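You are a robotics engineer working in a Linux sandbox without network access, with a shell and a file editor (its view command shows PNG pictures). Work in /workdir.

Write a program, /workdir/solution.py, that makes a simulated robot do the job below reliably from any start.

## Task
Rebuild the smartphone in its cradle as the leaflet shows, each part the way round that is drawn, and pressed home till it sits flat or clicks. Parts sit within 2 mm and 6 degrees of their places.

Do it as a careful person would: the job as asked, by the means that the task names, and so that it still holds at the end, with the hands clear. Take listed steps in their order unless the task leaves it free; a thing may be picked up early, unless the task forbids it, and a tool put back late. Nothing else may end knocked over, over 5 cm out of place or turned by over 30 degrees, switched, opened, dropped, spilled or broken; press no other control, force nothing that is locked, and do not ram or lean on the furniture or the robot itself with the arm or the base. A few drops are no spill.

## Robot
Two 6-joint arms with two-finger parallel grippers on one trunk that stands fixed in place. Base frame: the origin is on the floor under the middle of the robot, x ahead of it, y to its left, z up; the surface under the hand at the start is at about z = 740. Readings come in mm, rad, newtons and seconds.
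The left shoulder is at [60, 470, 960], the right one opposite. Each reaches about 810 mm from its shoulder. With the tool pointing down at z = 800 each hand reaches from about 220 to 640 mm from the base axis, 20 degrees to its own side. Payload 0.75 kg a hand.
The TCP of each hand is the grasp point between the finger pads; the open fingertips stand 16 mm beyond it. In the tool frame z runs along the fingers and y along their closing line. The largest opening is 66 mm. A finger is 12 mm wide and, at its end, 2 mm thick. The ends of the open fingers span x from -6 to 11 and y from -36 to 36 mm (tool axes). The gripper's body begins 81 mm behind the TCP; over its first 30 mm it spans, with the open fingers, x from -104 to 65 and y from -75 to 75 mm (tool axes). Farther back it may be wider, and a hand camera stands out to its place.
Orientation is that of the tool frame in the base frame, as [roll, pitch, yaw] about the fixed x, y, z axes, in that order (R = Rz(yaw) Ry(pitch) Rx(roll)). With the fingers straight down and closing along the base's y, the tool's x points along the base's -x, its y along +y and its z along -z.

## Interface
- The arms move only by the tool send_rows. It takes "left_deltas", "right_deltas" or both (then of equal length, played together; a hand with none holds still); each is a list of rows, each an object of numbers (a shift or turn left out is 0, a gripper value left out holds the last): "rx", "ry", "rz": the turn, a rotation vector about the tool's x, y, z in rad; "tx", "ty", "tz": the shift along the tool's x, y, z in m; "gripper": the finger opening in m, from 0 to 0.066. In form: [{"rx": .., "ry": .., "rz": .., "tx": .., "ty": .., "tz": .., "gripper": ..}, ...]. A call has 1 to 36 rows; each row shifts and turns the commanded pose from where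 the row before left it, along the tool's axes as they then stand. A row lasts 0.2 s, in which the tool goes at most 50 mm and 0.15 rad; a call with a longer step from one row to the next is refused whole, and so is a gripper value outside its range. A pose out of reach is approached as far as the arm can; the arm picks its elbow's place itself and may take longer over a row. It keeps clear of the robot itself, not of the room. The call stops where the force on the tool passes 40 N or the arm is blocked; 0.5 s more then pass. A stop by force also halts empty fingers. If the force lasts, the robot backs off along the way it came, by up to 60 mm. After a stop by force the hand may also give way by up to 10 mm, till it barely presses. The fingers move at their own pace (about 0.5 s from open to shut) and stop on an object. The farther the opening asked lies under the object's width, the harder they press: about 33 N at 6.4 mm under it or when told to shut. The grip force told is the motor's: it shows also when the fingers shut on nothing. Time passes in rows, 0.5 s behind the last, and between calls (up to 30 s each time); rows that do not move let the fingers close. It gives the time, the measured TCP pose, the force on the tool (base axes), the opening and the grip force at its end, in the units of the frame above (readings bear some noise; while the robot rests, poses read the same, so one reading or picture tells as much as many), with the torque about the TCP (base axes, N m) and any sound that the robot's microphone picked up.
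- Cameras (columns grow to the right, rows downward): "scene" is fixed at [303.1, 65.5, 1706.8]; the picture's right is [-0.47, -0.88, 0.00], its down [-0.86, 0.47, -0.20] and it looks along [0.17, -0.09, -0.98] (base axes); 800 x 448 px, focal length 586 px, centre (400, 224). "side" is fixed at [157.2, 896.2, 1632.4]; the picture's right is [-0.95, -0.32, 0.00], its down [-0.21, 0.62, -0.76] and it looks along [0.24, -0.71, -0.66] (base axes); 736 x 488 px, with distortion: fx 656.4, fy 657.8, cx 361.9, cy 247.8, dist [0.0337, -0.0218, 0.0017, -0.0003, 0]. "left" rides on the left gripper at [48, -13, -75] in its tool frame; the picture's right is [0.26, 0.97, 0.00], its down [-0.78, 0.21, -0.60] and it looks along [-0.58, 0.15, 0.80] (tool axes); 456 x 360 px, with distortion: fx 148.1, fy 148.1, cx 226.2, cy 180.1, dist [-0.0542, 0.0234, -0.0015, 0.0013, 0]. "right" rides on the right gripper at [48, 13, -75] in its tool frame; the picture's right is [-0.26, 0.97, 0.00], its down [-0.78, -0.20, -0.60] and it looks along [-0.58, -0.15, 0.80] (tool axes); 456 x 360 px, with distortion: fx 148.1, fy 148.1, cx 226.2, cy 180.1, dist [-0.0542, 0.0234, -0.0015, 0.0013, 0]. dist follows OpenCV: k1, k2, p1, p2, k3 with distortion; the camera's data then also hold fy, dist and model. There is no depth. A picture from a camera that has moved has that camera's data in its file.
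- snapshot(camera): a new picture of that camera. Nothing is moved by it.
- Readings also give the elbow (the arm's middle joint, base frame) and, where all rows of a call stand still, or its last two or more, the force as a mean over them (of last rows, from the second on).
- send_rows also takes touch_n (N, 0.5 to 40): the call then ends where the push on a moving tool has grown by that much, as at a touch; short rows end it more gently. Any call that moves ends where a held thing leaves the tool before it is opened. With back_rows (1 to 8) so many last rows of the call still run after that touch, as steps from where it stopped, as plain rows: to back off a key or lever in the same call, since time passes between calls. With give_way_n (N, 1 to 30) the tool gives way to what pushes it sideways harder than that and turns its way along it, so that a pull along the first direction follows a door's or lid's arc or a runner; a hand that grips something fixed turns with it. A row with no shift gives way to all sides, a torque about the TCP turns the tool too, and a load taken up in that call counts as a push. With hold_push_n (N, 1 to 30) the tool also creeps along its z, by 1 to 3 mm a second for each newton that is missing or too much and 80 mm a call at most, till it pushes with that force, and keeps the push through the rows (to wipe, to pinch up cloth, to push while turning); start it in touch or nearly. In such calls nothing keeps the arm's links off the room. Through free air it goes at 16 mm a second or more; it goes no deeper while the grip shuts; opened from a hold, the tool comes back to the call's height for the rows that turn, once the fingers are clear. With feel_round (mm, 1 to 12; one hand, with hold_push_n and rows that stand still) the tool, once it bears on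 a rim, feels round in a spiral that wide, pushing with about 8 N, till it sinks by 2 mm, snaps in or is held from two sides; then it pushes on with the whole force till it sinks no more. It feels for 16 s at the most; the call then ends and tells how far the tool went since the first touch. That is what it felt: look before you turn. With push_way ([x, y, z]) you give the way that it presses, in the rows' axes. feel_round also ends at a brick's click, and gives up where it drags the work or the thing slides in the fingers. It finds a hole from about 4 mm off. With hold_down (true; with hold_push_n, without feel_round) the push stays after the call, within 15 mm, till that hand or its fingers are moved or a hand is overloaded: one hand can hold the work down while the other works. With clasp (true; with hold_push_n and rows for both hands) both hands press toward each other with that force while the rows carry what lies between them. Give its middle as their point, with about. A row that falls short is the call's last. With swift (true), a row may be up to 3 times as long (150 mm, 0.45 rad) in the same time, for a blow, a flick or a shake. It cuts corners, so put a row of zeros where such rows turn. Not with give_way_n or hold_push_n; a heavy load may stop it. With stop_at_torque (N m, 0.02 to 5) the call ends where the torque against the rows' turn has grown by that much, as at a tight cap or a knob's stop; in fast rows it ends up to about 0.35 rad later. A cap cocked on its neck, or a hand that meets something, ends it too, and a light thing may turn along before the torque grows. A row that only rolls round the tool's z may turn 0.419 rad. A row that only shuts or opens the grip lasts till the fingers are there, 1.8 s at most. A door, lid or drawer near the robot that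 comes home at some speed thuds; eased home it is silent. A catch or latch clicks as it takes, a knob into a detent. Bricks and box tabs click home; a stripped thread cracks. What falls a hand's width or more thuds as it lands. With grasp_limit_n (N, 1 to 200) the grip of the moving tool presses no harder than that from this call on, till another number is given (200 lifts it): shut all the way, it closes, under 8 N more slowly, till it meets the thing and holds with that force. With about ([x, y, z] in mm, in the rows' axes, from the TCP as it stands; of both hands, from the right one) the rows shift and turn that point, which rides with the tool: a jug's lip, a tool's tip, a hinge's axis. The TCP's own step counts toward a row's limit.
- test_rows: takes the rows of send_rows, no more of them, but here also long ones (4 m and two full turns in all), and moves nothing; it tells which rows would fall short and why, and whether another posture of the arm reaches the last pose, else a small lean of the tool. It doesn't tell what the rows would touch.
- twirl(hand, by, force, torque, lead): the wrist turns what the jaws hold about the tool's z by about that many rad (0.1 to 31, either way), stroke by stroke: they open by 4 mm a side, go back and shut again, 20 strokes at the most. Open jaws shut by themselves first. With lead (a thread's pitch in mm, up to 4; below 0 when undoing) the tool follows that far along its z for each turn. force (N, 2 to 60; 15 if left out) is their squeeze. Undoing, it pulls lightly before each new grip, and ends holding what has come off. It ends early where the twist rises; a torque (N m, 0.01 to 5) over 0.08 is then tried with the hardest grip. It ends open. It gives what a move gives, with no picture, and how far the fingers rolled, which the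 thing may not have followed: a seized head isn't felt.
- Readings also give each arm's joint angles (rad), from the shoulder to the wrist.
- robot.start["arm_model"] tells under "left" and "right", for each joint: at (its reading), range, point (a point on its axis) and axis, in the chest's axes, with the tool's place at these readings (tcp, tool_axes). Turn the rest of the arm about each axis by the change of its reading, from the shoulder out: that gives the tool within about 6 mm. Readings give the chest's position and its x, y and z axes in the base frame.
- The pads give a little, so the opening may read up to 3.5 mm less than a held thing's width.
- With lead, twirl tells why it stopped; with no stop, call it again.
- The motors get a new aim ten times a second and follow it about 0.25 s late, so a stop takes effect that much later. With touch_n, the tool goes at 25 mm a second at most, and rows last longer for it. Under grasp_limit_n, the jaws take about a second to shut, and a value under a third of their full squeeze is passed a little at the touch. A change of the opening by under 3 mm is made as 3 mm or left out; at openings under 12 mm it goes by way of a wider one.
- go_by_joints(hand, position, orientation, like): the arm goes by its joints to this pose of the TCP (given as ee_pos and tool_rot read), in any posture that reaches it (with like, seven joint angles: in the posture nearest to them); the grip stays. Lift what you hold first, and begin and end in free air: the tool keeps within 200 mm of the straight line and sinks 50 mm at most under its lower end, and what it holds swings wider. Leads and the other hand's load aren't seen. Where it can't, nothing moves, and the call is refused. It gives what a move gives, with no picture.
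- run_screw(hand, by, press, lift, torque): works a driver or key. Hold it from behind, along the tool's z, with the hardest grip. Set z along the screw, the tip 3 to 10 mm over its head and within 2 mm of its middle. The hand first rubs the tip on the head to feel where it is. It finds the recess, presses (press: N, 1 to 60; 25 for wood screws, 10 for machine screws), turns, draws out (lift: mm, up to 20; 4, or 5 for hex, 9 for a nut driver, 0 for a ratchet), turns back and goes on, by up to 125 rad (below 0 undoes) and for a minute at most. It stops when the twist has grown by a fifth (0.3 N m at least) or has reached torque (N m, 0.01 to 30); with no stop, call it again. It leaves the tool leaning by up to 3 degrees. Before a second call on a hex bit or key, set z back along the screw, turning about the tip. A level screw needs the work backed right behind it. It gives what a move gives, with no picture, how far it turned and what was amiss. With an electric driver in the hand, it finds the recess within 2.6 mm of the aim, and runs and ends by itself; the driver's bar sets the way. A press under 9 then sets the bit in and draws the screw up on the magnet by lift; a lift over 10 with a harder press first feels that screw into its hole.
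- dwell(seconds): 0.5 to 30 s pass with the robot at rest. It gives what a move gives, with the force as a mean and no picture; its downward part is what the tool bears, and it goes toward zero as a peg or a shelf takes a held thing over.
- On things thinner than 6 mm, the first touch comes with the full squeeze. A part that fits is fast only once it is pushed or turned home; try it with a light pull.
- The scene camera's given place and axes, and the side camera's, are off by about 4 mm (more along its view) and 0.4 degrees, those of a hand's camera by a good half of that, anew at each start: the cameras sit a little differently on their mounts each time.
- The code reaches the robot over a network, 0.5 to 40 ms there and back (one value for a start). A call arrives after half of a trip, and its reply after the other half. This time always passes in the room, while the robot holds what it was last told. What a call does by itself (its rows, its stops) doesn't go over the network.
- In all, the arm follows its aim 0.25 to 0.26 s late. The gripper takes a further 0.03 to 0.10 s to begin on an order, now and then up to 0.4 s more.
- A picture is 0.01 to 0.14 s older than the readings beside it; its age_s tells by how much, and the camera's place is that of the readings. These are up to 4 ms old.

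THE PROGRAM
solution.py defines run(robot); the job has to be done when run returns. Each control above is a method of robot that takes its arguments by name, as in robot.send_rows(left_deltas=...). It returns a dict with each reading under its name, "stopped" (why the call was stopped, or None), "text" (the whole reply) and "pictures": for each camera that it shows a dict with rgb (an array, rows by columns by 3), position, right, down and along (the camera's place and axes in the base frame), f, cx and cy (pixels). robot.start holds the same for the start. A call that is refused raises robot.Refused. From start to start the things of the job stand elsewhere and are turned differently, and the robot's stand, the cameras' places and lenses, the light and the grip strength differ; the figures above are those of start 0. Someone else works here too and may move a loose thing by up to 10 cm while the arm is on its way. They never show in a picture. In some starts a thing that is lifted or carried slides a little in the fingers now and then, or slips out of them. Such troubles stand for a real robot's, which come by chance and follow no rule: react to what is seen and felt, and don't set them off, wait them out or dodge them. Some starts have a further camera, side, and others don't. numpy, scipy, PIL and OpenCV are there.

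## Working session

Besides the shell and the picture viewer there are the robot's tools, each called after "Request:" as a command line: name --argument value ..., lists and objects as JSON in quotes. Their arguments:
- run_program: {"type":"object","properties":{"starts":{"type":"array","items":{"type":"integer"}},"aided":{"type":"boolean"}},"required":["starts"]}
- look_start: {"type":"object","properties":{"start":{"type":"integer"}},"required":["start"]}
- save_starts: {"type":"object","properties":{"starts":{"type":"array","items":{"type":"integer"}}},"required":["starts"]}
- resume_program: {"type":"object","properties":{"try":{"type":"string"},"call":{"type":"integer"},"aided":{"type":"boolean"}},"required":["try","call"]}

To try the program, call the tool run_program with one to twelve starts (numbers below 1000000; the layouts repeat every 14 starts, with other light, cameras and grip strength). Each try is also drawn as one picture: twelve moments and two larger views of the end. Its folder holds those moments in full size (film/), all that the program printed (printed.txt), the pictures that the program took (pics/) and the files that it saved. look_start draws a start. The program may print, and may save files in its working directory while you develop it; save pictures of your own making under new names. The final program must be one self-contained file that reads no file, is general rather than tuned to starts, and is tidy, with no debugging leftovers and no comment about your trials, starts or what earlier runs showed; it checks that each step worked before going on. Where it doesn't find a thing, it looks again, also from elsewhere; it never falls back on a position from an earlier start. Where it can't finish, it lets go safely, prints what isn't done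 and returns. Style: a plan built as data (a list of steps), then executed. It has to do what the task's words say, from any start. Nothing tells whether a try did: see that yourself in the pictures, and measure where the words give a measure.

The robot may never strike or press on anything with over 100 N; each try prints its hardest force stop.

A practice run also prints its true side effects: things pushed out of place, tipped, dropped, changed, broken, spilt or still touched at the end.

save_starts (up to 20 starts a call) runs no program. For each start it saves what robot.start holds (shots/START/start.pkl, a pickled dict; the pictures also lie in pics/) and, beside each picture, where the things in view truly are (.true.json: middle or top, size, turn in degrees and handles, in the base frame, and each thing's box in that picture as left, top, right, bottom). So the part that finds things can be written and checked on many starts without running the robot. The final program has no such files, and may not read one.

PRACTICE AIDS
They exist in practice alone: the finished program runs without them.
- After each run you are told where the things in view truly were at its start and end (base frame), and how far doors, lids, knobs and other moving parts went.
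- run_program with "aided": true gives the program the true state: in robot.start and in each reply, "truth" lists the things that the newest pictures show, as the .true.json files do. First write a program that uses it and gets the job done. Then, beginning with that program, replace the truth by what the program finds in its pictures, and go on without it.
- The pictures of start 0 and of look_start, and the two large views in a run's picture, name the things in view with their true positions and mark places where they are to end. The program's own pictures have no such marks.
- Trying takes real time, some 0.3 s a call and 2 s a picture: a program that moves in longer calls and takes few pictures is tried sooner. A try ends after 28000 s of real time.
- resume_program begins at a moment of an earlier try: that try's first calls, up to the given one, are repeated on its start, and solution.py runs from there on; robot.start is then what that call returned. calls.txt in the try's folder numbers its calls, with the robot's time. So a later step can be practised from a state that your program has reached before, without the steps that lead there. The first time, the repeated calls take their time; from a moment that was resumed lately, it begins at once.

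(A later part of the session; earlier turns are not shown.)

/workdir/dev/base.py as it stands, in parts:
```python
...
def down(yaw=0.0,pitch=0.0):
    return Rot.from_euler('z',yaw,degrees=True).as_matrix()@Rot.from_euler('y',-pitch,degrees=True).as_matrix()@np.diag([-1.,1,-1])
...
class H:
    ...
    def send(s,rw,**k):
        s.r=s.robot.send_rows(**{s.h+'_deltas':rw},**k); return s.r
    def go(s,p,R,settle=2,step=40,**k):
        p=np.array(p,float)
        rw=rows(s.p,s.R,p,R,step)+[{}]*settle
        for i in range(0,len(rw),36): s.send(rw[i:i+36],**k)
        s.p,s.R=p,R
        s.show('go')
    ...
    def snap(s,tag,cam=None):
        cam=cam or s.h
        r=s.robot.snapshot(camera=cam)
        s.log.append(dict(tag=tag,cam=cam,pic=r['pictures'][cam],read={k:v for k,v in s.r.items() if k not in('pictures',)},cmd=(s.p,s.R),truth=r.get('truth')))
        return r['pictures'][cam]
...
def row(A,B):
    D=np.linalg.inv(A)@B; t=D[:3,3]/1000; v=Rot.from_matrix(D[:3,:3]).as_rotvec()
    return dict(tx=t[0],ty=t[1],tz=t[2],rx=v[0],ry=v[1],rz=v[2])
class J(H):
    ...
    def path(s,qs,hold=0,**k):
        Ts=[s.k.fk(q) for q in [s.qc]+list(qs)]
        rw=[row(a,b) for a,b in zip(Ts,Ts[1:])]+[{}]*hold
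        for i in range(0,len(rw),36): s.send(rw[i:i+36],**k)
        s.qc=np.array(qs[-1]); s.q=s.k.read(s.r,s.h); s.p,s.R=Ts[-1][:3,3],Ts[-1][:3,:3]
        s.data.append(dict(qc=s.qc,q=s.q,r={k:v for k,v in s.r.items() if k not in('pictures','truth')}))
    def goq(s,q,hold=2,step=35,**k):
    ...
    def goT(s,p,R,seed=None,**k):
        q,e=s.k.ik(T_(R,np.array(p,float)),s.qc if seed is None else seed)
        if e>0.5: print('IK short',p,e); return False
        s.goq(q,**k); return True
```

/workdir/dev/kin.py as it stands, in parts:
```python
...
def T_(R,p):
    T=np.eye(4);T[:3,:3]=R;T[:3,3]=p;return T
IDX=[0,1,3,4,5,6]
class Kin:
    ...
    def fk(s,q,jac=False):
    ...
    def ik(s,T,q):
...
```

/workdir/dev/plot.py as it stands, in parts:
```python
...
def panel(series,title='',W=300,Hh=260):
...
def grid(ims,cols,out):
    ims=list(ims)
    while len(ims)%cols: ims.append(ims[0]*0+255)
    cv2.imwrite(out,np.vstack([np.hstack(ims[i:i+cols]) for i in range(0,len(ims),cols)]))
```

```bash
cd /workdir; python3 - <<'E'
import sys; sys.path.insert(0,'dev')
from kin import *
import pickle
np.set_printoptions(precision=1, suppress=True, linewidth=200)
D=[d for d in pickle.load(open('runs/005_start14/data.pkl','rb')) if 'j' in d]
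k=Kin(pickle.load(open('shots/14/start.pkl','rb')),'left')
for d in D[211:222]+D[160:175]:
    r=d['r']; qj=np.array(r['left_joint angles'])[IDX]
    T=T_(Rot.from_euler('xyz',r['left_tool_rot']).as_matrix(),r['left_ee_pos'])
    qi,_=k.ik(T,qj); F,J,P,A=k.fk(qj,True)
    print(d['j'],(qj-d['qc'])*1000,(qi-qj)*1000,T[:3,3]-F[:3,3],r['left_elbow']-P[2],r['left_wrist_force'],r['chest position'])
E
```

```text
5 [  0.1  22.5 -33.2  17.3  18.  -15.5] [ 0.  -0.9  1.2  0.  -2.2 -0.4] [ 0.1 -0.3  0.3] [ 0.5 -0.  -0.2] [1.2, -1.9, 0.3] [-0.1, -0.0, 960.0]
5 [  0.1  22.5 -33.2  17.3  18.  -12.5] [ 0.4 -1.3  2.3 -0.3 -2.7  0.4] [-0.1 -0.4  0.2] [ 0.5 -0.  -0.2] [0.8, -1.1, 0.3] [-0.1, -0.0, 960.0]
5 [  0.1  22.5 -33.2  17.3  18.   -9.5] [ 0.3 -1.8  3.5 -0.5 -3.2  0.6] [-0.1 -0.3  0.2] [ 0.5 -0.  -0.2] [1.0, -2.0, -0.1] [-0.1, -0.0, 960.0]
5 [  0.1  22.5 -33.2  17.3  18.   -6.5] [ 0.3 -1.8  3.5 -0.5 -3.2  0.6] [-0.1 -0.3  0.2] [ 0.5 -0.  -0.2] [1.7, -2.2, 0.1] [-0.1, -0.0, 960.0]
5 [  0.1  20.5 -15.2  16.3   2.   -3.5] [ 0.1 -2.   3.4 -1.2 -3.   2. ] [ 0.1 -0.1  0.4] [-0.5  0.1  0.3] [7.1, -9.6, -1.2] [-0.1, -0.0, 960.0]
5 [  0.1  22.5 -21.2   9.3  14.   -0.5] [ 0.1  1.7 -4.3  0.7  3.9 -1. ] [0.  0.1 0.2] [ 0.6 -0.  -0.3] [-6.3, 6.8, -0.1] [-0.1, -0.0, 960.0]
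5 [  0.1  22.5 -24.2  10.3  19.   -5.5] [ 0.1  1.5 -4.2 -0.   2.5 -0.2] [ 0.2 -0.1  0.4] [ 0.6 -0.  -0.3] [-7.7, 6.9, -0.5] [-0.1, -0.0, 960.0]
5 [  0.1  22.5 -26.2  10.3  19.   -2.5] [-0.4 -0.   0.1  1.1 -0.1 -0.9] [ 0.   0.1 -0.1] [ 0.6 -0.  -0.3] [-6.1, 6.9, 0.2] [-0.1, -0.0, 960.0]
5 [  0.1  23.5 -33.2  10.3  23.   -6.5] [ 0.2  1.6 -3.2  1.4  1.6  0. ] [-0.1 -0.3 -0.1] [0.5 0.  0. ] [-7.5, 8.7, -0.5] [-0.1, -0.0, 960.0]
5 [  0.1  23.5 -43.2  14.3  26.   -8.5] [ 0.4  1.8 -4.2  0.8  2.2 -1.1] [-0.  -0.4  0.2] [0.5 0.  0. ] [-4.7, 4.4, 1.9] [-0.1, -0.0, 960.0]
5 [  0.1  23.5 -43.2  16.3  25.   -7.5] [ 0.4  0.9 -2.  -0.6  0.9  0.4] [ 0.  -0.2  0.2] [0.5 0.  0. ] [-2.4, 1.3, 0.6] [-0.1, -0.0, 960.0]
4 [  0.1  20.5 -26.2  12.3   9.   -8.5] [ 0.4 -0.3  2.9 -0.7 -1.2  1.4] [-0.4  0.1 -0.7] [-0.2 -0.1  0.3] [6.9, -8.0, -0.8] [-0.1, -0.0, 960.0]
4 [  0.1  22.5 -29.2  16.3  17.  -10.5] [-0.   3.7 -7.1  0.8  4.  -2.7] [ 0.2 -0.1 -0.1] [ 0.7 -0.2 -0.3] [-5.4, 4.6, 0.3] [-0.1, -0.0, 960.0]
4 [  0.1  22.5 -26.2  16.3  12.  -10.5] [-0.2  2.3 -7.8  1.9  3.3 -3.1] [ 0.5 -0.5  1. ] [-0.5 -0.   0.8] [5.9, -6.6, -1.5] [-0.1, -0.0, 960.0]
4 [  0.1  20.5 -17.2  16.3   4.  -10.5] [-0.3  0.5 -1.5  0.3  1.3 -0.9] [0.1 0.1 0.1] [-0.4 -0.1  0.2] [6.0, -6.6, -2.3] [-0.1, -0.0, 960.0]
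4 [  0.1  20.5 -17.2  16.3   3.  -10.5] [-0.4 -0.  -0.3  0.2 -1.3 -0.7] [ 0.3 -0.1  0.2] [-0.4 -0.1  0.2] [4.4, -4.2, -1.4] [-0.1, -0.0, 960.0]
4 [  0.1  20.5 -19.2  12.3  10.   -5.5] [ 0.1  1.5 -2.1  0.1  0.7  0.9] [ 0.1 -0.1 -0.3] [-0.4 -0.1  0.2] [-1.0, 1.8, -0.3] [-0.1, -0.0, 960.0]
4 [  0.1  20.5 -19.2  12.3   7.   -5.5] [ 0.   1.7 -2.9  0.6  2.5  0.3] [-0.   0.1 -0.3] [-0.4 -0.1  0.2] [0.7, 0.6, -1.1] [-0.1, -0.0, 960.0]
4 [  0.1  20.5 -19.2  12.3   4.   -5.5] [ 0.4  2.  -3.4 -1.1  3.2  1.4] [-0.   0.1 -0.2] [-0.4 -0.1  0.2] [1.2, -0.1, -0.8] [-0.1, -0.0, 960.0]
4 [  0.1  22.5 -21.2  16.3  17.   -8.5] [ 0.2 -0.8 -1.1 -0.2 -0.4 -0.4] [ 0.2 -0.4  1. ] [-0.6 -0.1 -0.3] [-5.8, 6.7, -0.4] [-0.1, -0.0, 960.0]
4 [  0.1  20.5 -19.2  16.3  12.   -8.5] [ 0.2  1.1 -3.1 -0.2  1.7 -0.5] [ 0.1 -0.2  0.3] [-0.5 -0.1  0.3] [1.5, -0.5, -1.4] [-0.1, -0.0, 960.0]
4 [  0.1  20.5 -19.2  16.3  15.   -8.5] [ 0.2  0.8 -3.2 -0.   2.1 -0.7] [ 0.1 -0.2  0.5] [-0.5 -0.1  0.3] [1.1, -1.6, -1.1] [-0.1, -0.0, 960.0]
4 [  0.1  22.5 -33.2  17.3  23.  -11.5] [ 0.4  3.5 -7.2  0.8  5.7 -0.5] [-0.1 -0.1 -0.1] [ 0.4 -0.  -0.3] [-8.3, 8.9, 0.3] [-0.1, -0.0, 960.0]
4 [  0.1  22.5 -35.2  17.3  26.  -11.5] [ 0.1  1.6 -1.6  1.8  2.4 -0.5] [-0.4  0.1 -0.7] [ 0.4 -0.  -0.3] [-8.1, 7.8, 1.3] [-0.1, -0.0, 960.0]
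4 [  0.1  20.5 -26.2  10.3  12.  -10.5] [ 0.4 -0.1 -1.2  0.4 -0.6 -1.1] [ 0.  -0.5  0.5] [-0.5 -0.1  0.1] [7.1, -6.6, 0.8] [-0.1, -0.0, 960.0]
4 [  0.1  22.5 -29.2  12.3  18.  -10.5] [ 0.4  0.1 -3.7  0.6  1.3 -2. ] [ 0.2 -0.6  1.2] [-0.6 -0.   0.7] [-2.0, 1.8, 0.1] [-0.1, -0.0, 960.0]
```

```bash
cd /workdir; cat > solution.py <<'E'
import sys; sys.path.insert(0,'/workdir/dev')
from base import *
def run(robot):
    L=J(robot,'left')
    L.goT((450,100,900),down(0,0))
    L.goT((450,100,900),down(-90,0))
    L.goT((450,100,900),down(-180,0))
    L.goT((520,45,870),down(-180,-35))
    L.goT((585,45,820),down(-180,-35))
    def sh(tag):
        r=L.r
        print(tag,r['time_s'],np.array(r['left_ee_pos'])-L.p,((np.array(r['left_joint angles'])[IDX]-L.qc)*1000).round().astype(int),r['left_wrist_force'],r['left_wrist_torque'])
    for i in range(5): L.send([{}]); sh('zero')
    for i in range(4): L.r=robot.dwell(seconds=0.5); sh('dwell')
    for i in range(3): L.send([{}]*10); sh('zero10')
    p0=L.p.copy()
    for ax in range(3):
        for i in range(14):
            p=L.p.copy(); p[ax]+=(-0.3 if ax==2 else 0.3)
            L.goT(p,L.R,hold=1); 
            r=L.r; print(ax,L.p-p0,np.array(r['left_ee_pos'])-p0,((np.array(r['left_joint angles'])[IDX]-L.qc)*1000).round().astype(int),r['left_wrist_force'])
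    # decaying shake, then read
    q0=L.qc.copy(); A=np.array([.012,.025,.03,.012,.012,.012])
    for t in range(6):
        qs=[q0+A*a*(-1)**(i+t) for i,a in enumerate(np.linspace(1,0.1,10))]
        L.path(qs+[q0],1); sh('shake')
E
```

```text
(no output)
```

Request:
run_program --starts '[14]' --aided true

```text
start 14: the program crashed; ended at 67 s after 60 calls; force stops 0; side effects: none; picture: runs/006_start14/film.png
truly, at the start (base frame, mm): screen frame middle [553.0, 212.0, 756.0], turned -92.0 degrees; earpiece middle [559.0, -226.0, 755.0], turned -86.0 degrees; loudspeaker middle [496.0, -106.0, 756.0], turned -86.0 degrees; vibration unit middle [504.0, -230.0, 756.0], turned -86.0 degrees; main board middle [416.0, 217.0, 755.0], turned -92.0 degrees; flat battery pack middle [420.0, 307.0, 756.0], turned -92.0 degrees; main camera middle [551.0, -102.0, 756.0], turned -86.0 degrees; wide camera middle [555.0, -164.0, 756.0], turned -86.0 degrees; charging socket block middle [500.0, -168.0, 756.0], turned -86.0 degrees; chip shield middle [443.0, -137.0, 754.0], turned -86.0 degrees; card reader middle [447.0, -207.0, 754.0], turned -86.0 degrees; board cover middle [385.0, -131.0, 754.0], turned -86.0 degrees; speaker cover middle [391.0, -220.0, 754.0], turned -86.0 degrees; back cover middle [399.0, 62.0, 744.0], turned 5.0 degrees; module mat middle [470.0, -170.0, 746.0], turned -86.0 degrees; wide plug middle [355.0, -458.0, 744.0], turned -90.0 degrees
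truly, at the end (base frame, mm): screen frame middle [553.0, 212.0, 756.0], turned -92.0 degrees; earpiece middle [559.0, -226.0, 755.0], turned -86.0 degrees; loudspeaker middle [496.0, -106.0, 756.0], turned -86.0 degrees; vibration unit middle [504.0, -230.0, 756.0], turned -86.0 degrees; main board middle [416.0, 217.0, 755.0], turned -92.0 degrees; flat battery pack middle [420.0, 307.0, 756.0], turned -92.0 degrees; main camera middle [551.0, -102.0, 756.0], turned -86.0 degrees; wide camera middle [555.0, -164.0, 756.0], turned -86.0 degrees; charging socket block middle [500.0, -168.0, 756.0], turned -86.0 degrees; chip shield middle [443.0, -137.0, 754.0], turned -86.0 degrees; card reader middle [447.0, -207.0, 754.0], turned -86.0 degrees; board cover middle [385.0, -131.0, 754.0], turned -86.0 degrees; speaker cover middle [391.0, -220.0, 754.0], turned -86.0 degrees; back cover middle [399.0, 62.0, 744.0], turned 5.0 degrees; leaflet middle [777.0, 58.0, 873.0], turned -91.0 degrees; wide parts mat middle [503.0, 259.0, 746.0], turned -92.0 degrees
[4.5, -5.6, 0.7]
1 [ 4.2  3.  -0. ] [ 0.  -1.5 -7.5] [  9  21 -21  11  11   1] [8.0, -7.7, -1.4]
1 [ 4.2  3.3 -0. ] [ 0.  -1.4 -7.6] [  7  21 -25  12  13   0] [7.0, -7.5, -0.5]
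1 [ 4.2  3.6 -0. ] [ 0.  -1.3 -7.6] [  7  23 -28  12  14   0] [6.6, -7.2, -1.8]
1 [ 4.2  3.9 -0. ] [ 0.1 -1.1 -7.7] [  8  24 -29  12  16  -1] [6.3, -6.5, -1.0]
1 [ 4.2  4.2 -0. ] [ 0.1 -1.  -7.7] [  8  26 -32  13  16  -2] [5.8, -6.3, 0.0]
2 [ 4.2  4.2 -0.3] [-0.1 -0.8 -7.8] [  8  26 -32  13  17  -2] [4.9, -5.8, -0.5]
2 [ 4.2  4.2 -0.6] [ -0.4   0.4 -11.2] [  6  23 -19  11   8  -2] [8.0, -9.3, -0.7]
2 [ 4.2  4.2 -0.9] [ -0.4   0.5 -11.2] [  6  23 -17  11   9  -3] [8.1, -9.9, -1.4]
2 [ 4.2  4.2 -1.2] [ -0.3   0.8 -11.2] [  6  24 -23  11  12  -3] [-5.1, 5.8, -0.2]
2 [ 4.2  4.2 -1.5] [ -0.2   0.8 -10.9] [  6  24 -23  12  13  -3] [-4.9, 5.9, -0.3]
2 [ 4.2  4.2 -1.8] [ -0.2   0.8 -10.8] [  6  22 -19  12  12  -4] [6.1, -7.6, -1.2]
2 [ 4.2  4.2 -2.1] [  0.1   0.7 -10.7] [  6  21 -20  12  11  -4] [3.5, -4.3, -0.7]
2 [ 4.2  4.2 -2.4] [  0.    0.7 -10.6] [  6  21 -20  12  12  -4] [1.5, -2.0, -0.3]
2 [ 4.2  4.2 -2.7] [  0.1   0.8 -10.5] [  6  20 -20  12  12  -5] [1.8, -1.6, -1.0]
2 [ 4.2  4.2 -3. ] [  0.1   0.8 -10.5] [  6  20 -20  13  13  -5] [1.4, -1.9, -0.3]
2 [ 4.2  4.2 -3.3] [  0.1   1.2 -11.7] [  6  18 -13   9   8  -2] [8.6, -9.0, -2.1]
2 [ 4.2  4.2 -3.6] [  0.1   1.3 -11.8] [  6  18 -13   9   9  -3] [7.7, -8.6, -1.0]
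2 [ 4.2  4.2 -3.9] [  0.1   1.4 -11.8] [  6  18 -11   9   9  -3] [7.0, -7.0, -1.5]
2 [ 4.2  4.2 -4.2] [  0.3   1.4 -11.7] [  6  17 -16   9  10  -3] [-0.8, 1.0, -1.0]
Traceback (most recent call last):
  File "solution.py", line 26, in run
    L.path(qs+[q0],1); sh('shake')
    ~~~~~~^^^^^^^^^^^
  File "/workdir/dev/base.py", line 47, in path
    for i in range(0,len(rw),36): s.send(rw[i:i+36],**k)
                                  ~~~~~~^^^^^^^^^^^^^^^^
  File "/workdir/dev/base.py", line 21, in send
    s.r=s.robot.send_rows(**{s.h+'_deltas':rw},**k); return s.r
        ~~~~~~~~~~~~~~~~~^^^^^^^^^^^^^^^^^^^^^^^^^^
Refused: row 2 steps farther than a row can; nothing moved
```

```bash
cd /workdir; head -36 runs/006_start14/printed.txt
```

```text
zero 13.4 [-2.1 -1.1  0.1] [ 2 -1 -1  7  7  3] [-10.9, 10.7, 0.9] [-0.05, -0.08, -0.03]
zero 14.2 [-2.  -1.2  0.1] [ 2 -1 -1  7  7  3] [-10.7, 11.0, 1.6] [-0.08, -0.1, 0.0]
zero 14.9 [-2.  -1.2  0.1] [ 2 -1 -3  7  7  3] [-10.4, 10.1, 1.3] [-0.08, -0.08, 0.01]
zero 15.6 [-2.  -1.2  0.1] [ 2 -1 -3  7  7  3] [-8.8, 9.9, 1.2] [-0.06, -0.09, 0.01]
zero 16.3 [-1.9 -1.2  0.2] [ 2 -1 -3  7  7  3] [-10.3, 9.6, 0.9] [-0.08, -0.1, 0.0]
dwell 17.3 [-1.9 -1.3  0.1] [ 2  1 -3  7  7  3] [-8.7, 8.3, 0.6] [-0.11, -0.04, 0.02]
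dwell 18.3 [-1.8 -1.3  0.1] [ 2  1 -5  7  7  3] [-9.0, 9.0, 0.8] [-0.05, -0.04, 0.02]
dwell 19.3 [-1.8 -1.3  0.1] [ 2  1 -5  7  7  3] [-7.7, 8.5, 1.3] [-0.02, -0.09, 0.0]
dwell 20.3 [-1.7 -1.3  0.1] [ 2  1 -5  7  7  3] [-6.5, 8.1, 1.2] [-0.04, -0.08, 0.04]
zero10 22.8 [-1.6 -1.3  0. ] [ 2  1 -7  7  7  3] [-6.1, 6.4, 1.0] [-0.05, -0.01, -0.02]
zero10 25.4 [-1.6 -1.3 -0.1] [ 2  3 -7  7  7  3] [-6.3, 5.3, 1.4] [-0.03, -0.06, 0.06]
zero10 27.9 [-1.4 -1.3  0. ] [ 2  3 -7  7  7  3] [-5.2, 5.3, 1.7] [-0.07, -0.02, 0.04]
0 [ 0.3  0.  -0. ] [-1.4 -1.3 -0.1] [ 2  2 -4  7  6  5] [-5.0, 5.3, 1.0]
0 [ 0.6  0.  -0. ] [-1.2 -1.6  0.2] [  3   3 -11   9  12   3] [-10.5, 11.1, 1.5]
0 [ 0.9  0.  -0. ] [-1.  -1.7 -0.5] [  3   5 -12   8  10   2] [-10.7, 10.5, 1.4]
0 [ 1.2  0.  -0. ] [-0.9 -1.8 -0.5] [ 4  3 -8  8  9  4] [-10.5, 10.6, 1.8]
0 [ 1.5  0.  -0. ] [-0.4 -2.1 -0.7] [  4   7 -13   7  12   3] [-11.2, 11.6, 0.2]
0 [ 1.8  0.  -0. ] [-0.4 -2.2 -0.6] [  4   6 -12   8  11   4] [-11.3, 10.8, 1.7]
0 [ 2.1  0.  -0. ] [-0.3 -2.2 -0.6] [ 5  4 -8  8  9  6] [-10.5, 11.3, 0.1]
0 [ 2.4  0.  -0. ] [-0.3 -2.3 -1.1] [ 5  3 -7  7  9  4] [-10.8, 11.2, 0.9]
0 [ 2.7  0.  -0. ] [-0.3 -2.3 -1.1] [ 5  2 -4  6  8  5] [-10.4, 10.7, 1.3]
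0 [ 3.  0. -0.] [ 0.4 -3.4 -0.8] [  6   9 -19  10  13   2] [-11.7, 12.9, 0.7]
0 [ 3.3  0.  -0. ] [ 0.5 -3.4 -0.7] [  6   7 -16   9  12   3] [-9.9, 10.7, 2.0]
0 [ 3.6  0.  -0. ] [ 0.7 -3.5 -1.3] [  6  10 -17   9  13   2] [-11.1, 11.5, 1.8]
0 [ 3.9  0.  -0. ] [ 0.8 -3.5 -1.3] [  7   8 -14   8  11   4] [-8.2, 10.1, 1.3]
0 [ 4.2  0.  -0. ] [ 0.9 -3.5 -1.3] [  7   6 -10   7  10   5] [-9.3, 8.2, 1.3]
1 [ 4.2  0.3 -0. ] [ 0.9 -3.5 -1.3] [  8   8 -16   8  12   4] [-7.5, 9.2, 1.5]
1 [ 4.2  0.6 -0. ] [ 1.1 -3.3 -1.1] [  6  11 -20   8  14   4] [-7.3, 8.0, 1.0]
1 [ 4.2  0.9 -0. ] [ 1.2 -3.2 -1.1] [  6  13 -23   8  15   3] [-7.8, 6.5, 1.3]
1 [ 4.2  1.2 -0. ] [ 1.3 -3.2 -1.1] [  7  14 -27   9  17   3] [-6.2, 7.3, 2.7]
1 [ 4.2  1.5 -0. ] [ 1.3 -3.4 -2.2] [  7  15 -23   9  12   2] [4.0, -4.8, 1.6]
1 [ 4.2  1.8 -0. ] [ 1.3 -3.3 -2.4] [  7  17 -27  10  13   1] [3.7, -4.2, 1.0]
1 [ 4.2  2.1 -0. ] [ 1.3 -3.2 -2.6] [  8  18 -30  10  15   1] [3.6, -4.3, 0.1]
1 [ 4.2  2.4 -0. ] [ 1.3 -3.1 -2.7] [  8  20 -33  10  17   0] [3.8, -3.4, 0.9]
1 [ 4.2  2.7 -0. ] [ 0.7 -3.  -4. ] [  8  20 -32  11  16  -1] [4.5, -5.6, 0.7]
1 [ 4.2  3.  -0. ] [ 0.  -1.5 -7.5] [  9  21 -21  11  11   1] [8.0, -7.7, -1.4]
```

```bash
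cd /workdir; cat > solution.py <<'E'
import sys; sys.path.insert(0,'/workdir/dev')
from base import *
def run(robot):
    L=J(robot,'left')
    print(robot.test_rows(left_deltas=[{'tx':-0.6}]))
    L.go((450,100,900),down(0,0))
    L.go((450,100,900),down(-90,0))
    L.go((450,100,900),down(-180,0))
    L.go((520,45,870),down(-180,-35))
    L.go((580,45,830),down(-180,-35))
    out=[]
    def step(p,R,tag):
        L.send([row(T_(L.R,L.p),T_(R,p)),{}]); L.p,L.R=p,R
        r=L.r
        out.append((tag,p,Rot.from_matrix(R).as_euler('xyz'),r['left_ee_pos'],r['left_tool_rot'],r['left_joint angles'],r['left_wrist_force'],r['left_wrist_torque']))
    for i in range(40): step(L.p+[0.1,0,0],L.R,'x')
    for i in range(40): step(L.p+[0,-0.1,0],L.R,'y')
    for i in range(40): step(L.p+[0,0,0.1],L.R,'z')
    for ax in range(3):
        for i in range(40):
            e=Rot.from_matrix(L.R).as_euler('xyz'); e[ax]+=0.001
            step(L.p,Rot.from_euler('xyz',e).as_matrix(),'rpy'[ax]+'r')
    pickle.dump(out,open('out.pkl','wb'))
E
cat > tmp/p2.py <<'E'
import sys; sys.path.insert(0,'dev')
from plot import *; import pickle
o=pickle.load(open(sys.argv[1],'rb'))
A=[];B=[];C=[]
for j,t in enumerate(['x','y','z','rr','pr','yr']):
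    E=[e for e in o if e[0]==t]
    c=np.array([e[1][j] if j<3 else e[2][j-3] for e in E]); c=np.unwrap(c)*1000 if j>2 else c
    q=np.array([e[5] for e in E])[:,[0,1,3,4,5,6]]; p=np.array([e[3] for e in E]); F=np.array([e[6] for e in E])
    A.append(panel([(c,(q-q[0])[:,i]*1000) for i in range(6)],t+' joints'))
    B.append(panel([(c,(p-p[0])[:,i]) for i in range(3)],t+' pos'))
    C.append(panel([(c,F[:,i]) for i in range(3)],t+' F'))
grid(A+B+C,6,'tmp/a.png')
E
```

```text
(no output)
```

Request:
run_program --starts '[14]' --aided true

```text
start 14: the program ran to its end; ended at 233 s after 246 calls; force stops 0; side effects: none; picture: runs/007_start14/film.png
truly, at the start (base frame, mm): screen frame middle [553.0, 212.0, 756.0], turned -92.0 degrees; earpiece middle [559.0, -226.0, 755.0], turned -86.0 degrees; loudspeaker middle [496.0, -106.0, 756.0], turned -86.0 degrees; vibration unit middle [504.0, -230.0, 756.0], turned -86.0 degrees; main board middle [416.0, 217.0, 755.0], turned -92.0 degrees; flat battery pack middle [420.0, 307.0, 756.0], turned -92.0 degrees; main camera middle [551.0, -102.0, 756.0], turned -86.0 degrees; wide camera middle [555.0, -164.0, 756.0], turned -86.0 degrees; charging socket block middle [500.0, -168.0, 756.0], turned -86.0 degrees; chip shield middle [443.0, -137.0, 754.0], turned -86.0 degrees; card reader middle [447.0, -207.0, 754.0], turned -86.0 degrees; board cover middle [385.0, -131.0, 754.0], turned -86.0 degrees; speaker cover middle [391.0, -220.0, 754.0], turned -86.0 degrees; back cover middle [399.0, 62.0, 744.0], turned 5.0 degrees; module mat middle [470.0, -170.0, 746.0], turned -86.0 degrees; wide plug middle [355.0, -458.0, 744.0], turned -90.0 degrees
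truly, at the end (base frame, mm): screen frame middle [553.0, 212.0, 756.0], turned -92.0 degrees; earpiece middle [559.0, -226.0, 755.0], turned -86.0 degrees; loudspeaker middle [496.0, -106.0, 756.0], turned -86.0 degrees; vibration unit middle [504.0, -230.0, 756.0], turned -86.0 degrees; main board middle [416.0, 217.0, 755.0], turned -92.0 degrees; flat battery pack middle [420.0, 307.0, 756.0], turned -92.0 degrees; main camera middle [551.0, -102.0, 756.0], turned -86.0 degrees; wide camera middle [555.0, -164.0, 756.0], turned -86.0 degrees; charging socket block middle [500.0, -168.0, 756.0], turned -86.0 degrees; chip shield middle [443.0, -137.0, 754.0], turned -86.0 degrees; card reader middle [447.0, -207.0, 754.0], turned -86.0 degrees; board cover middle [385.0, -131.0, 754.0], turned -86.0 degrees; speaker cover middle [391.0, -220.0, 754.0], turned -86.0 degrees; back cover middle [399.0, 62.0, 744.0], turned 5.0 degrees; leaflet middle [777.0, 58.0, 873.0], turned -91.0 degrees; wide parts mat middle [503.0, 259.0, 746.0], turned -92.0 degrees
86.0, 'tilt': 0, 'foot_top_z': [753.0, 758.0]}, {'name': 'loudspeaker', 'centre': [496.0, -106.0, 756.0], 'size': [22.0, 18.0, 5.0], 'yaw': -86.0, 'tilt': 0, 'foot_top_z': [753.0, 758.0]}, {'name': 'vibration unit', 'centre': [504.0, -230.0, 756.0], 'size': [11.0, 16.0, 5.0], 'yaw': -86.0, 'tilt': 0, 'foot_top_z': [753.0, 758.0]}, {'name': 'main board', 'centre': [416.0, 217.0, 755.0], 'size': [53.0, 24.0, 4.0], 'yaw': -92.0, 'tilt': 0, 'foot_top_z': [753.0, 757.0]}, {'name': 'flat battery pack', 'centre': [420.0, 307.0, 756.0], 'size': [53.0, 56.0, 5.0], 'yaw': -92.0, 'tilt': 0, 'foot_top_z': [753.0, 758.0]}, {'name': 'main camera', 'centre': [551.0, -102.0, 756.0], 'size': [14.0, 14.0, 7.0], 'yaw': -86.0, 'tilt':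 0, 'foot_top_z': [753.0, 760.0]}, {'name': 'wide camera', 'centre': [555.0, -164.0, 756.0], 'size': [12.0, 12.0, 6.0], 'yaw': -86.0, 'tilt': 0, 'foot_top_z': [753.0, 759.0]}, {'name': 'charging socket block', 'centre': [500.0, -168.0, 756.0], 'size': [14.0, 18.0, 5.0], 'yaw': -86.0, 'tilt': 0, 'foot_top_z': [753.0, 758.0]}, {'name': 'chip shield', 'centre': [443.0, -137.0, 754.0], 'size': [24.0, 18.0, 3.0], 'yaw': -86.0, 'tilt': 0, 'foot_top_z': [753.0, 756.0]}, {'name': 'card reader', 'centre': [447.0, -207.0, 754.0], 'size': [17.0, 14.0, 3.0], 'yaw': -86.0, 'tilt': 0, 'foot_top_z': [753.0, 756.0]}, {'name': 'board cover', 'centre': [385.0, -131.0, 754.0], 'size': [55.0, 24.0, 2.0], 'yaw': -86.0, 'tilt': 0, 'foot_top_z': [753.0, 754.0]}, {'name': 'speaker cover', 'centre': [391.0, -220.0, 754.0], 'size': [55.0, 18.0, 2.0], 'yaw': -86.0, 'tilt': 0, 'foot_top_z': [753.0, 754.0]}, {'name': 'back cover', 'centre': [399.0, 62.0, 744.0], 'size': [60.0, 136.0, 9.0], 'yaw': 5.0, 'tilt': 0, 'foot_top_z': [740.0, 749.0]}, {'name': 'module mat', 'centre': [470.0, -170.0, 746.0], 'size': [190.0, 230.0, 13.0], 'yaw': -86.0, 'tilt': 0, 'foot_top_z': [740.0, 753.0]}, {'name': 'wide plug', 'centre': [355.0, -458.0, 744.0], 'size': [17.0, 9.0, 39.0], 'yaw': -90.0, 'tilt': 90, 'foot_top_z': [740.0, 749.0]}], 'pictures': {}}
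go left 2.4 [450. 100. 900.] [-2.5  2.   2.1] [ 0.02  0.57 -0.09] [-8.1, 7.6, -1.3] None
go left 6.1 [450. 100. 900.] [-0.3  0.1  1.2] [-0.17  0.21  0.3 ] [-2.7, 2.1, 0.6] None
go left 9.8 [450. 100. 900.] [-0.7 -0.3  1.2] [-0.32  0.4   0.29] [-3.1, 3.0, -0.2] None
go left 11.9 [520.  45. 870.] [-0.3  1.4  1.6] [-0.08  0.51  0.18] [-3.0, 4.6, 2.6] None
go left 13.2 [580.  45. 830.] [-3.2  0.   0.9] [-0.17  0.51  0.28] [-11.2, 11.2, 0.9] None
```

```bash
cd /workdir; python3 tmp/p2.py runs/007_start14/out.pkl
```

```text
(no output)
```

View /workdir/tmp/a.png

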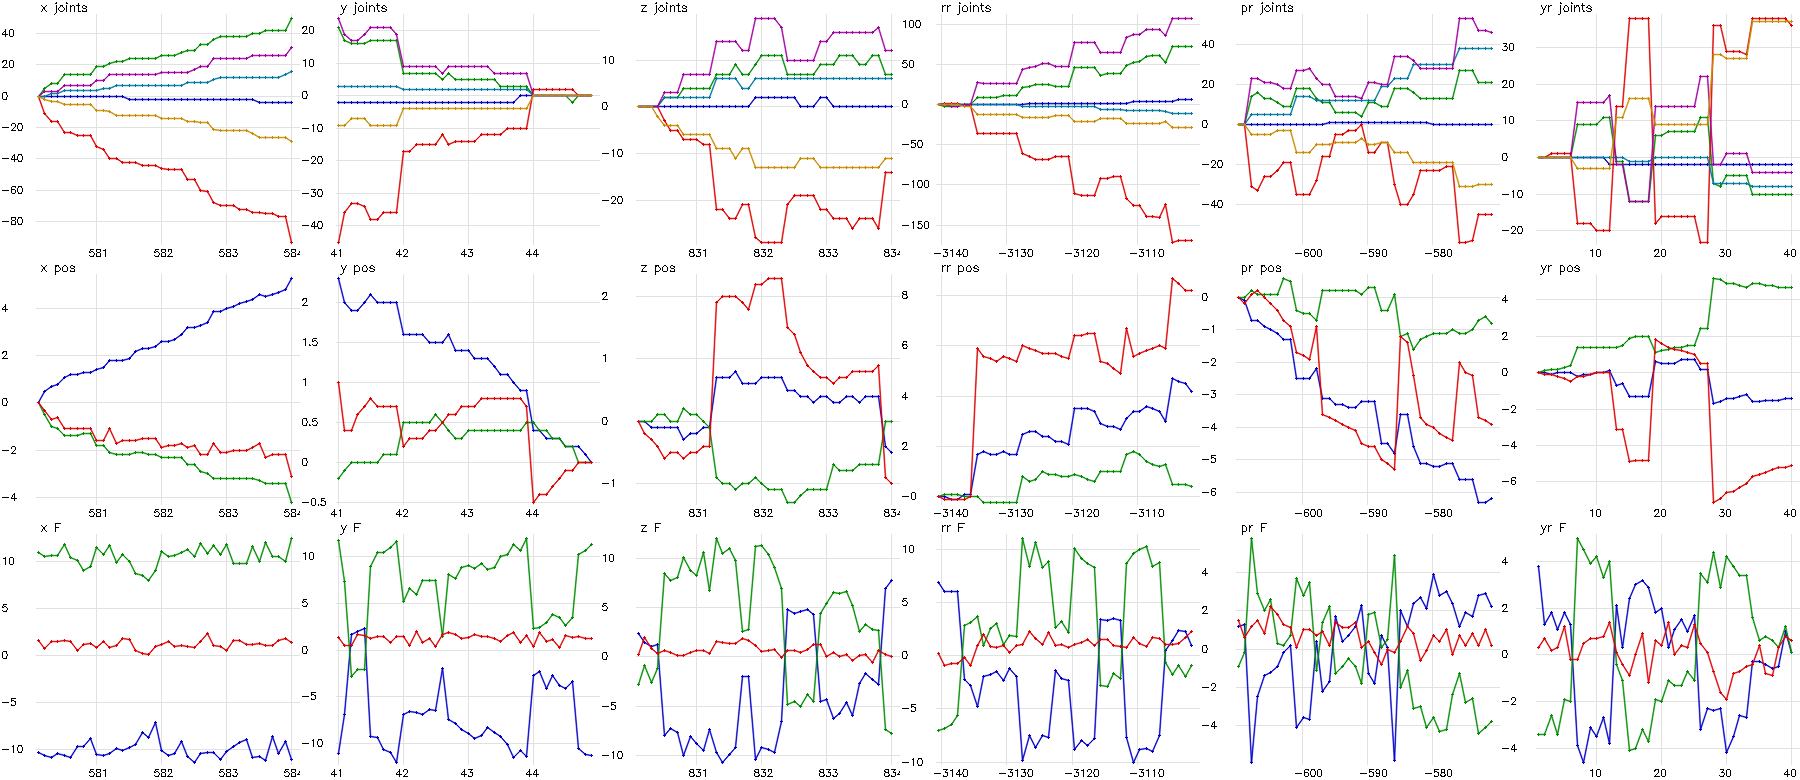

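```bash
cd /workdir; cat > tmp/p3.py <<'E'
import sys; sys.path.insert(0,'dev')
from plot import *; import pickle
o=pickle.load(open(sys.argv[1],'rb'))
A=[];B=[];C=[]
for j,t in enumerate(['x','y','z','rr','pr','yr']):
    E=[e for e in o if e[0]==t]
    c=np.array([e[1][j] if j<3 else e[2][j-3] for e in E]); c=np.unwrap(c)*1000 if j>2 else c
    d=(np.array([e[4] for e in E])-np.array([e[2] for e in E])+np.pi)%(2*np.pi)-np.pi
    A.append(panel([(c,d[:,i]*1000) for i in range(3)],t+' rpy read-cmd'))
grid(A,6,'tmp/a.png')
E
python3 tmp/p3.py runs/007_start14/out.pkl; head -c 1200 runs/007_start14/printed.txt
```

```text
{'stopped': None, 'text': 'left hand would fall short: row 1 (row 1: the arm is stretched; short by 517.0 mm and 0.0 rad; no clear posture reaches the last pose from here)', 'left hand would fall short': 'row 1 (row 1: the arm is stretched; short by 517.0 mm and 0.0 rad; no clear posture reaches the last pose from here)', 'truth': [{'name': 'screen frame', 'centre': [553.0, 212.0, 756.0], 'size': [60.0, 136.0, 7.0], 'yaw': -92.0, 'tilt': 0, 'foot_top_z': [753.0, 760.0]}, {'name': 'earpiece', 'centre': [559.0, -226.0, 755.0], 'size': [18.0, 10.0, 5.0], 'yaw': -86.0, 'tilt': 0, 'foot_top_z': [753.0, 758.0]}, {'name': 'loudspeaker', 'centre': [496.0, -106.0, 756.0], 'size': [22.0, 18.0, 5.0], 'yaw': -86.0, 'tilt': 0, 'foot_top_z': [753.0, 758.0]}, {'name': 'vibration unit', 'centre': [504.0, -230.0, 756.0], 'size': [11.0, 16.0, 5.0], 'yaw': -86.0, 'tilt': 0, 'foot_top_z': [753.0, 758.0]}, {'name': 'main board', 'centre': [416.0, 217.0, 755.0], 'size': [53.0, 24.0, 4.0], 'yaw': -92.0, 'tilt': 0, 'foot_top_z': [753.0, 757.0]}, {'name': 'flat battery pack', 'centre': [420.0, 307.0, 756.0], 'size': [53.0, 56.0, 5.0], 'yaw': -92.0, 'tilt': 0, 'foot_top_z': [753.0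, 758.0]}, {'name': 'main c
```

View /workdir/tmp/a.png

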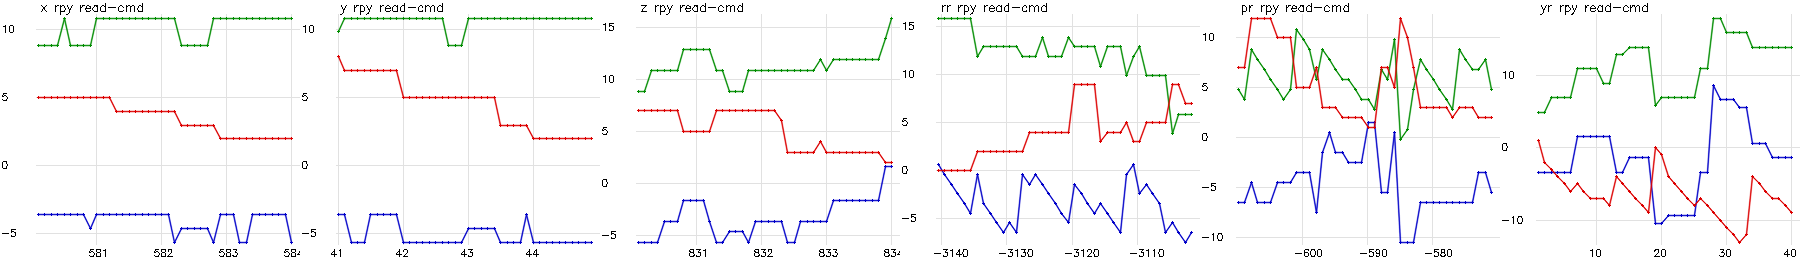

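```bash
cd /workdir
cat > solution.py <<'E'
import sys; sys.path.insert(0,'/workdir/dev')
from base import *
def run(robot):
    L=J(robot,'left')
    L.goT((450,100,900),down(0,0))
    L.goT((450,100,900),down(-90,0))
    L.goT((450,100,900),down(-180,0))
    L.goT((520,45,870),down(-180,-35))
    L.goT((575,45,815),down(-180,-35))
    rng=np.random.default_rng(0)
    p0=L.p.copy(); R0=L.R.copy(); q0=L.qc.copy()
    t0=time.time()
    for name,A,n,rep in [('none',0,0,1),('A',[.012,.026,-.045,.010,.02,.010],12,1),('B',[.012,.026,-.045,.010,.02,.010],10,2),('C',[.016,.034,-.06,.014,.026,.014],24,1),('D',[.016,.034,-.06,.014,.026,.014],16,2)]:
        P=[]
        for t in range(8):
            L.goT(p0+rng.uniform(-10,10,3),R0,hold=0)
            L.goq(q0,hold=0 if n else 1)
            if n:
                qs=[q0+np.array(A)*a*(-1)**i for i,a in enumerate(np.linspace(1,0.2,n)) for _ in range(rep)]
                L.path(qs+[q0],1)
            r=L.r; P.append(np.array(r['left_ee_pos'])-p0)
            print(name,P[-1],((np.array(r['left_joint angles'])[IDX]-L.qc)*1000).round().astype(int),r['left_wrist_force'])
            L.snap(name)
        print(name,'std',np.std(P,0),time.time()-t0,r['time_s'])
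    pickle.dump(L.log,open('log.pkl','wb'))
E
```

```text
(no output)
```

Request:
run_program --starts '[14]' --aided true

```text
start 14: the program ran to its end; ended at 243 s after 157 calls; force stops 0; side effects: none; picture: runs/008_start14/film.png
truly, at the start (base frame, mm): screen frame middle [553.0, 212.0, 756.0], turned -92.0 degrees; earpiece middle [559.0, -226.0, 755.0], turned -86.0 degrees; loudspeaker middle [496.0, -106.0, 756.0], turned -86.0 degrees; vibration unit middle [504.0, -230.0, 756.0], turned -86.0 degrees; main board middle [416.0, 217.0, 755.0], turned -92.0 degrees; flat battery pack middle [420.0, 307.0, 756.0], turned -92.0 degrees; main camera middle [551.0, -102.0, 756.0], turned -86.0 degrees; wide camera middle [555.0, -164.0, 756.0], turned -86.0 degrees; charging socket block middle [500.0, -168.0, 756.0], turned -86.0 degrees; chip shield middle [443.0, -137.0, 754.0], turned -86.0 degrees; card reader middle [447.0, -207.0, 754.0], turned -86.0 degrees; board cover middle [385.0, -131.0, 754.0], turned -86.0 degrees; speaker cover middle [391.0, -220.0, 754.0], turned -86.0 degrees; back cover middle [399.0, 62.0, 744.0], turned 5.0 degrees; module mat middle [470.0, -170.0, 746.0], turned -86.0 degrees; wide plug middle [355.0, -458.0, 744.0], turned -90.0 degrees
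truly, at the end (base frame, mm): screen frame middle [553.0, 212.0, 756.0], turned -92.0 degrees; earpiece middle [559.0, -226.0, 755.0], turned -86.0 degrees; loudspeaker middle [496.0, -106.0, 756.0], turned -86.0 degrees; vibration unit middle [504.0, -230.0, 756.0], turned -86.0 degrees; main board middle [416.0, 217.0, 755.0], turned -92.0 degrees; flat battery pack middle [420.0, 307.0, 756.0], turned -92.0 degrees; main camera middle [551.0, -102.0, 756.0], turned -86.0 degrees; wide camera middle [555.0, -164.0, 756.0], turned -86.0 degrees; charging socket block middle [500.0, -168.0, 756.0], turned -86.0 degrees; chip shield middle [443.0, -137.0, 754.0], turned -86.0 degrees; card reader middle [447.0, -207.0, 754.0], turned -86.0 degrees; board cover middle [385.0, -131.0, 754.0], turned -86.0 degrees; speaker cover middle [391.0, -220.0, 754.0], turned -86.0 degrees; back cover middle [399.0, 62.0, 744.0], turned 5.0 degrees; leaflet middle [777.0, 58.0, 873.0], turned -91.0 degrees; wide parts mat middle [503.0, 259.0, 746.0], turned -92.0 degrees
-7] [7.2, -8.2, -2.2]
none [ -2.    1.2 -15.6] [  0  36 -27  15  15 -12] [11.8, -12.4, -3.5]
none [-0.6  0.3 -0.4] [ 0  2 -9 10 10 -2] [-10.1, 10.1, 0.6]
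none [-2.8 -1.2 -4.9] [  4  11 -11  12  12  -4] [-8.0, 8.0, -0.8]
none [-2.4 -1.8  0.1] [ 4  1 -6 10 10 -2] [-10.9, 10.9, 1.7]
none std [1.23 1.   6.57] 9.123108148574829 25.9
A [-2.7 -1.9 -8.5] [  4  22 -22  17  12  -9] [3.4, -3.3, -1.2]
A [-2.3 -1.3 -8.4] [  2  22 -20  15  12  -7] [2.0, -2.8, -1.3]
A [ -4.2   0.5 -13.1] [ 2 22 -8 15 10 -9] [-3.6, 2.0, -2.7]
A [-2.1 -1.2 -7.7] [  2  22 -22  13  13 -11] [2.5, -2.0, 0.0]
A [-1.5 -1.8 -5. ] [  2  22 -34  17  22 -12] [2.0, -2.4, 0.7]
A [-2.4 -1.5 -8.1] [  2  20 -20  17  12 -12] [0.6, -1.5, -1.0]
A [ -4.1  -0.2 -14.5] [  2  23  -6  15   1 -11] [1.7, -2.4, -2.6]
A [ -3.3   0.2 -12.4] [  2  25 -16  17  12  -9] [-2.8, 1.7, -2.0]
A std [0.9  0.87 3.03] 29.442310571670532 64.2
B [-1.8 -0.2 -5.9] [  2  15 -15  10  10  -7] [2.6, -2.4, 0.1]
B [-2.3 -0.2 -8. ] [  0  20 -20  17  15 -14] [-3.8, 3.1, -0.3]
B [-3.3 -1.3 -7.2] [ 2 11 -4 13  3 -9] [-3.2, 3.7, 0.6]
B [ -3.   -1.2 -10.3] [  2  23 -18  15  12 -11] [8.0, -8.9, -2.2]
B [-2.  -1.6 -4.1] [  4  15 -18  10  13  -7] [6.4, -7.0, -0.8]
B [-2.8 -1.8 -5.6] [  4  18 -25  19  20 -12] [-6.5, 7.4, 0.0]
B [-2.4 -0.4 -5.9] [  2  16 -22  17  19 -12] [-3.3, 2.9, -0.3]
B [-2.3 -1.9 -5.4] [  4  15 -18  15  13 -11] [-3.9, 4.8, 0.4]
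B std [0.48 0.66 1.79] 52.6130805015564 115.2
C [-2.1 -1.5 -5.4] [  2  16 -22  15  17 -11] [5.7, -5.6, -1.8]
C [-0.9 -1.2 -2.6] [  0  16 -29  15  20 -11] [3.1, -2.8, 0.4]
C [-2.9 -0.3 -7.5] [  4  18 -16  10  17  -5] [1.1, -2.1, -0.3]
C [-2.7 -0.3 -6.1] [  2  18 -22  17  22 -11] [-4.1, 5.0, -0.3]
C [-2.6 -0.9 -5.4] [  4  16 -22  12  20  -7] [-6.3, 7.3, -1.1]
C [-2.3 -1.1 -3.1] [  2  13 -22  17  20  -9] [-5.2, 6.3, 0.4]
C [-3.6  0.8 -8.3] [  2  16 -13  13  17  -5] [-4.9, 4.9, -0.3]
C [-3.2 -0.7 -7.2] [ 4 15 -9 12 10 -7] [-1.4, 1.4, -1.0]
C std [0.76 0.67 1.9 ] 78.64334869384766 172.9
D [-3.5  0.3 -9.9] [  2  16  -8  15  10 -11] [1.1, -0.5, -2.3]
D [-2.5 -1.  -3.6] [  4   9 -13  13  13  -7] [-0.2, 0.5, -0.6]
D [-2.8  2.1 -7.1] [ 0 11 -8 13 17 -7] [-6.9, 6.5, -1.2]
D [-3.  -0.9 -7.6] [ 2 11 -2 13  1 -5] [6.7, -7.9, -1.8]
D [-3.7  0.1 -7.9] [ 2 11 -2 17  6 -7] [-1.7, 2.4, -0.7]
D [-1.7 -0.2 -4.9] [  0  13 -15  15  13  -9] [1.5, -1.3, -0.3]
D [-1.  -0.7 -2. ] [  0  11 -22  15  19 -11] [0.3, 0.4, 0.2]
D [-2.2  1.6 -8.2] [  0  16 -15  12  17 -12] [-1.6, 1.9, -0.7]
D std [0.85 1.07 2.48] 109.72361993789673 243.2
```

```bash
cd /workdir; head -20 runs/008_start14/printed.txt
```

```text
none [ -4.2  -0.4 -15.6] [  4  32 -22  12  13  -4] [11.2, -13.3, -4.2]
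none [-3.  -1.2  0.2] [ 4 -3  3  6  6  3] [-8.3, 8.7, 0.5]
none [-0.2  0.3 -0.6] [ -2   6 -15  10  13  -4] [-4.7, 4.9, 1.1]
none [ -1.5   0.8 -10.9] [ -2  22 -15  13   6  -7] [7.2, -8.2, -2.2]
none [ -2.    1.2 -15.6] [  0  36 -27  15  15 -12] [11.8, -12.4, -3.5]
none [-0.6  0.3 -0.4] [ 0  2 -9 10 10 -2] [-10.1, 10.1, 0.6]
none [-2.8 -1.2 -4.9] [  4  11 -11  12  12  -4] [-8.0, 8.0, -0.8]
none [-2.4 -1.8  0.1] [ 4  1 -6 10 10 -2] [-10.9, 10.9, 1.7]
none std [1.23 1.   6.57] 9.123108148574829 25.9
A [-2.7 -1.9 -8.5] [  4  22 -22  17  12  -9] [3.4, -3.3, -1.2]
A [-2.3 -1.3 -8.4] [  2  22 -20  15  12  -7] [2.0, -2.8, -1.3]
A [ -4.2   0.5 -13.1] [ 2 22 -8 15 10 -9] [-3.6, 2.0, -2.7]
A [-2.1 -1.2 -7.7] [  2  22 -22  13  13 -11] [2.5, -2.0, 0.0]
A [-1.5 -1.8 -5. ] [  2  22 -34  17  22 -12] [2.0, -2.4, 0.7]
A [-2.4 -1.5 -8.1] [  2  20 -20  17  12 -12] [0.6, -1.5, -1.0]
A [ -4.1  -0.2 -14.5] [  2  23  -6  15   1 -11] [1.7, -2.4, -2.6]
A [ -3.3   0.2 -12.4] [  2  25 -16  17  12  -9] [-2.8, 1.7, -2.0]
A std [0.9  0.87 3.03] 29.442310571670532 64.2
B [-1.8 -0.2 -5.9] [  2  15 -15  10  10  -7] [2.6, -2.4, 0.1]
B [-2.3 -0.2 -8. ] [  0  20 -20  17  15 -14] [-3.8, 3.1, -0.3]
```

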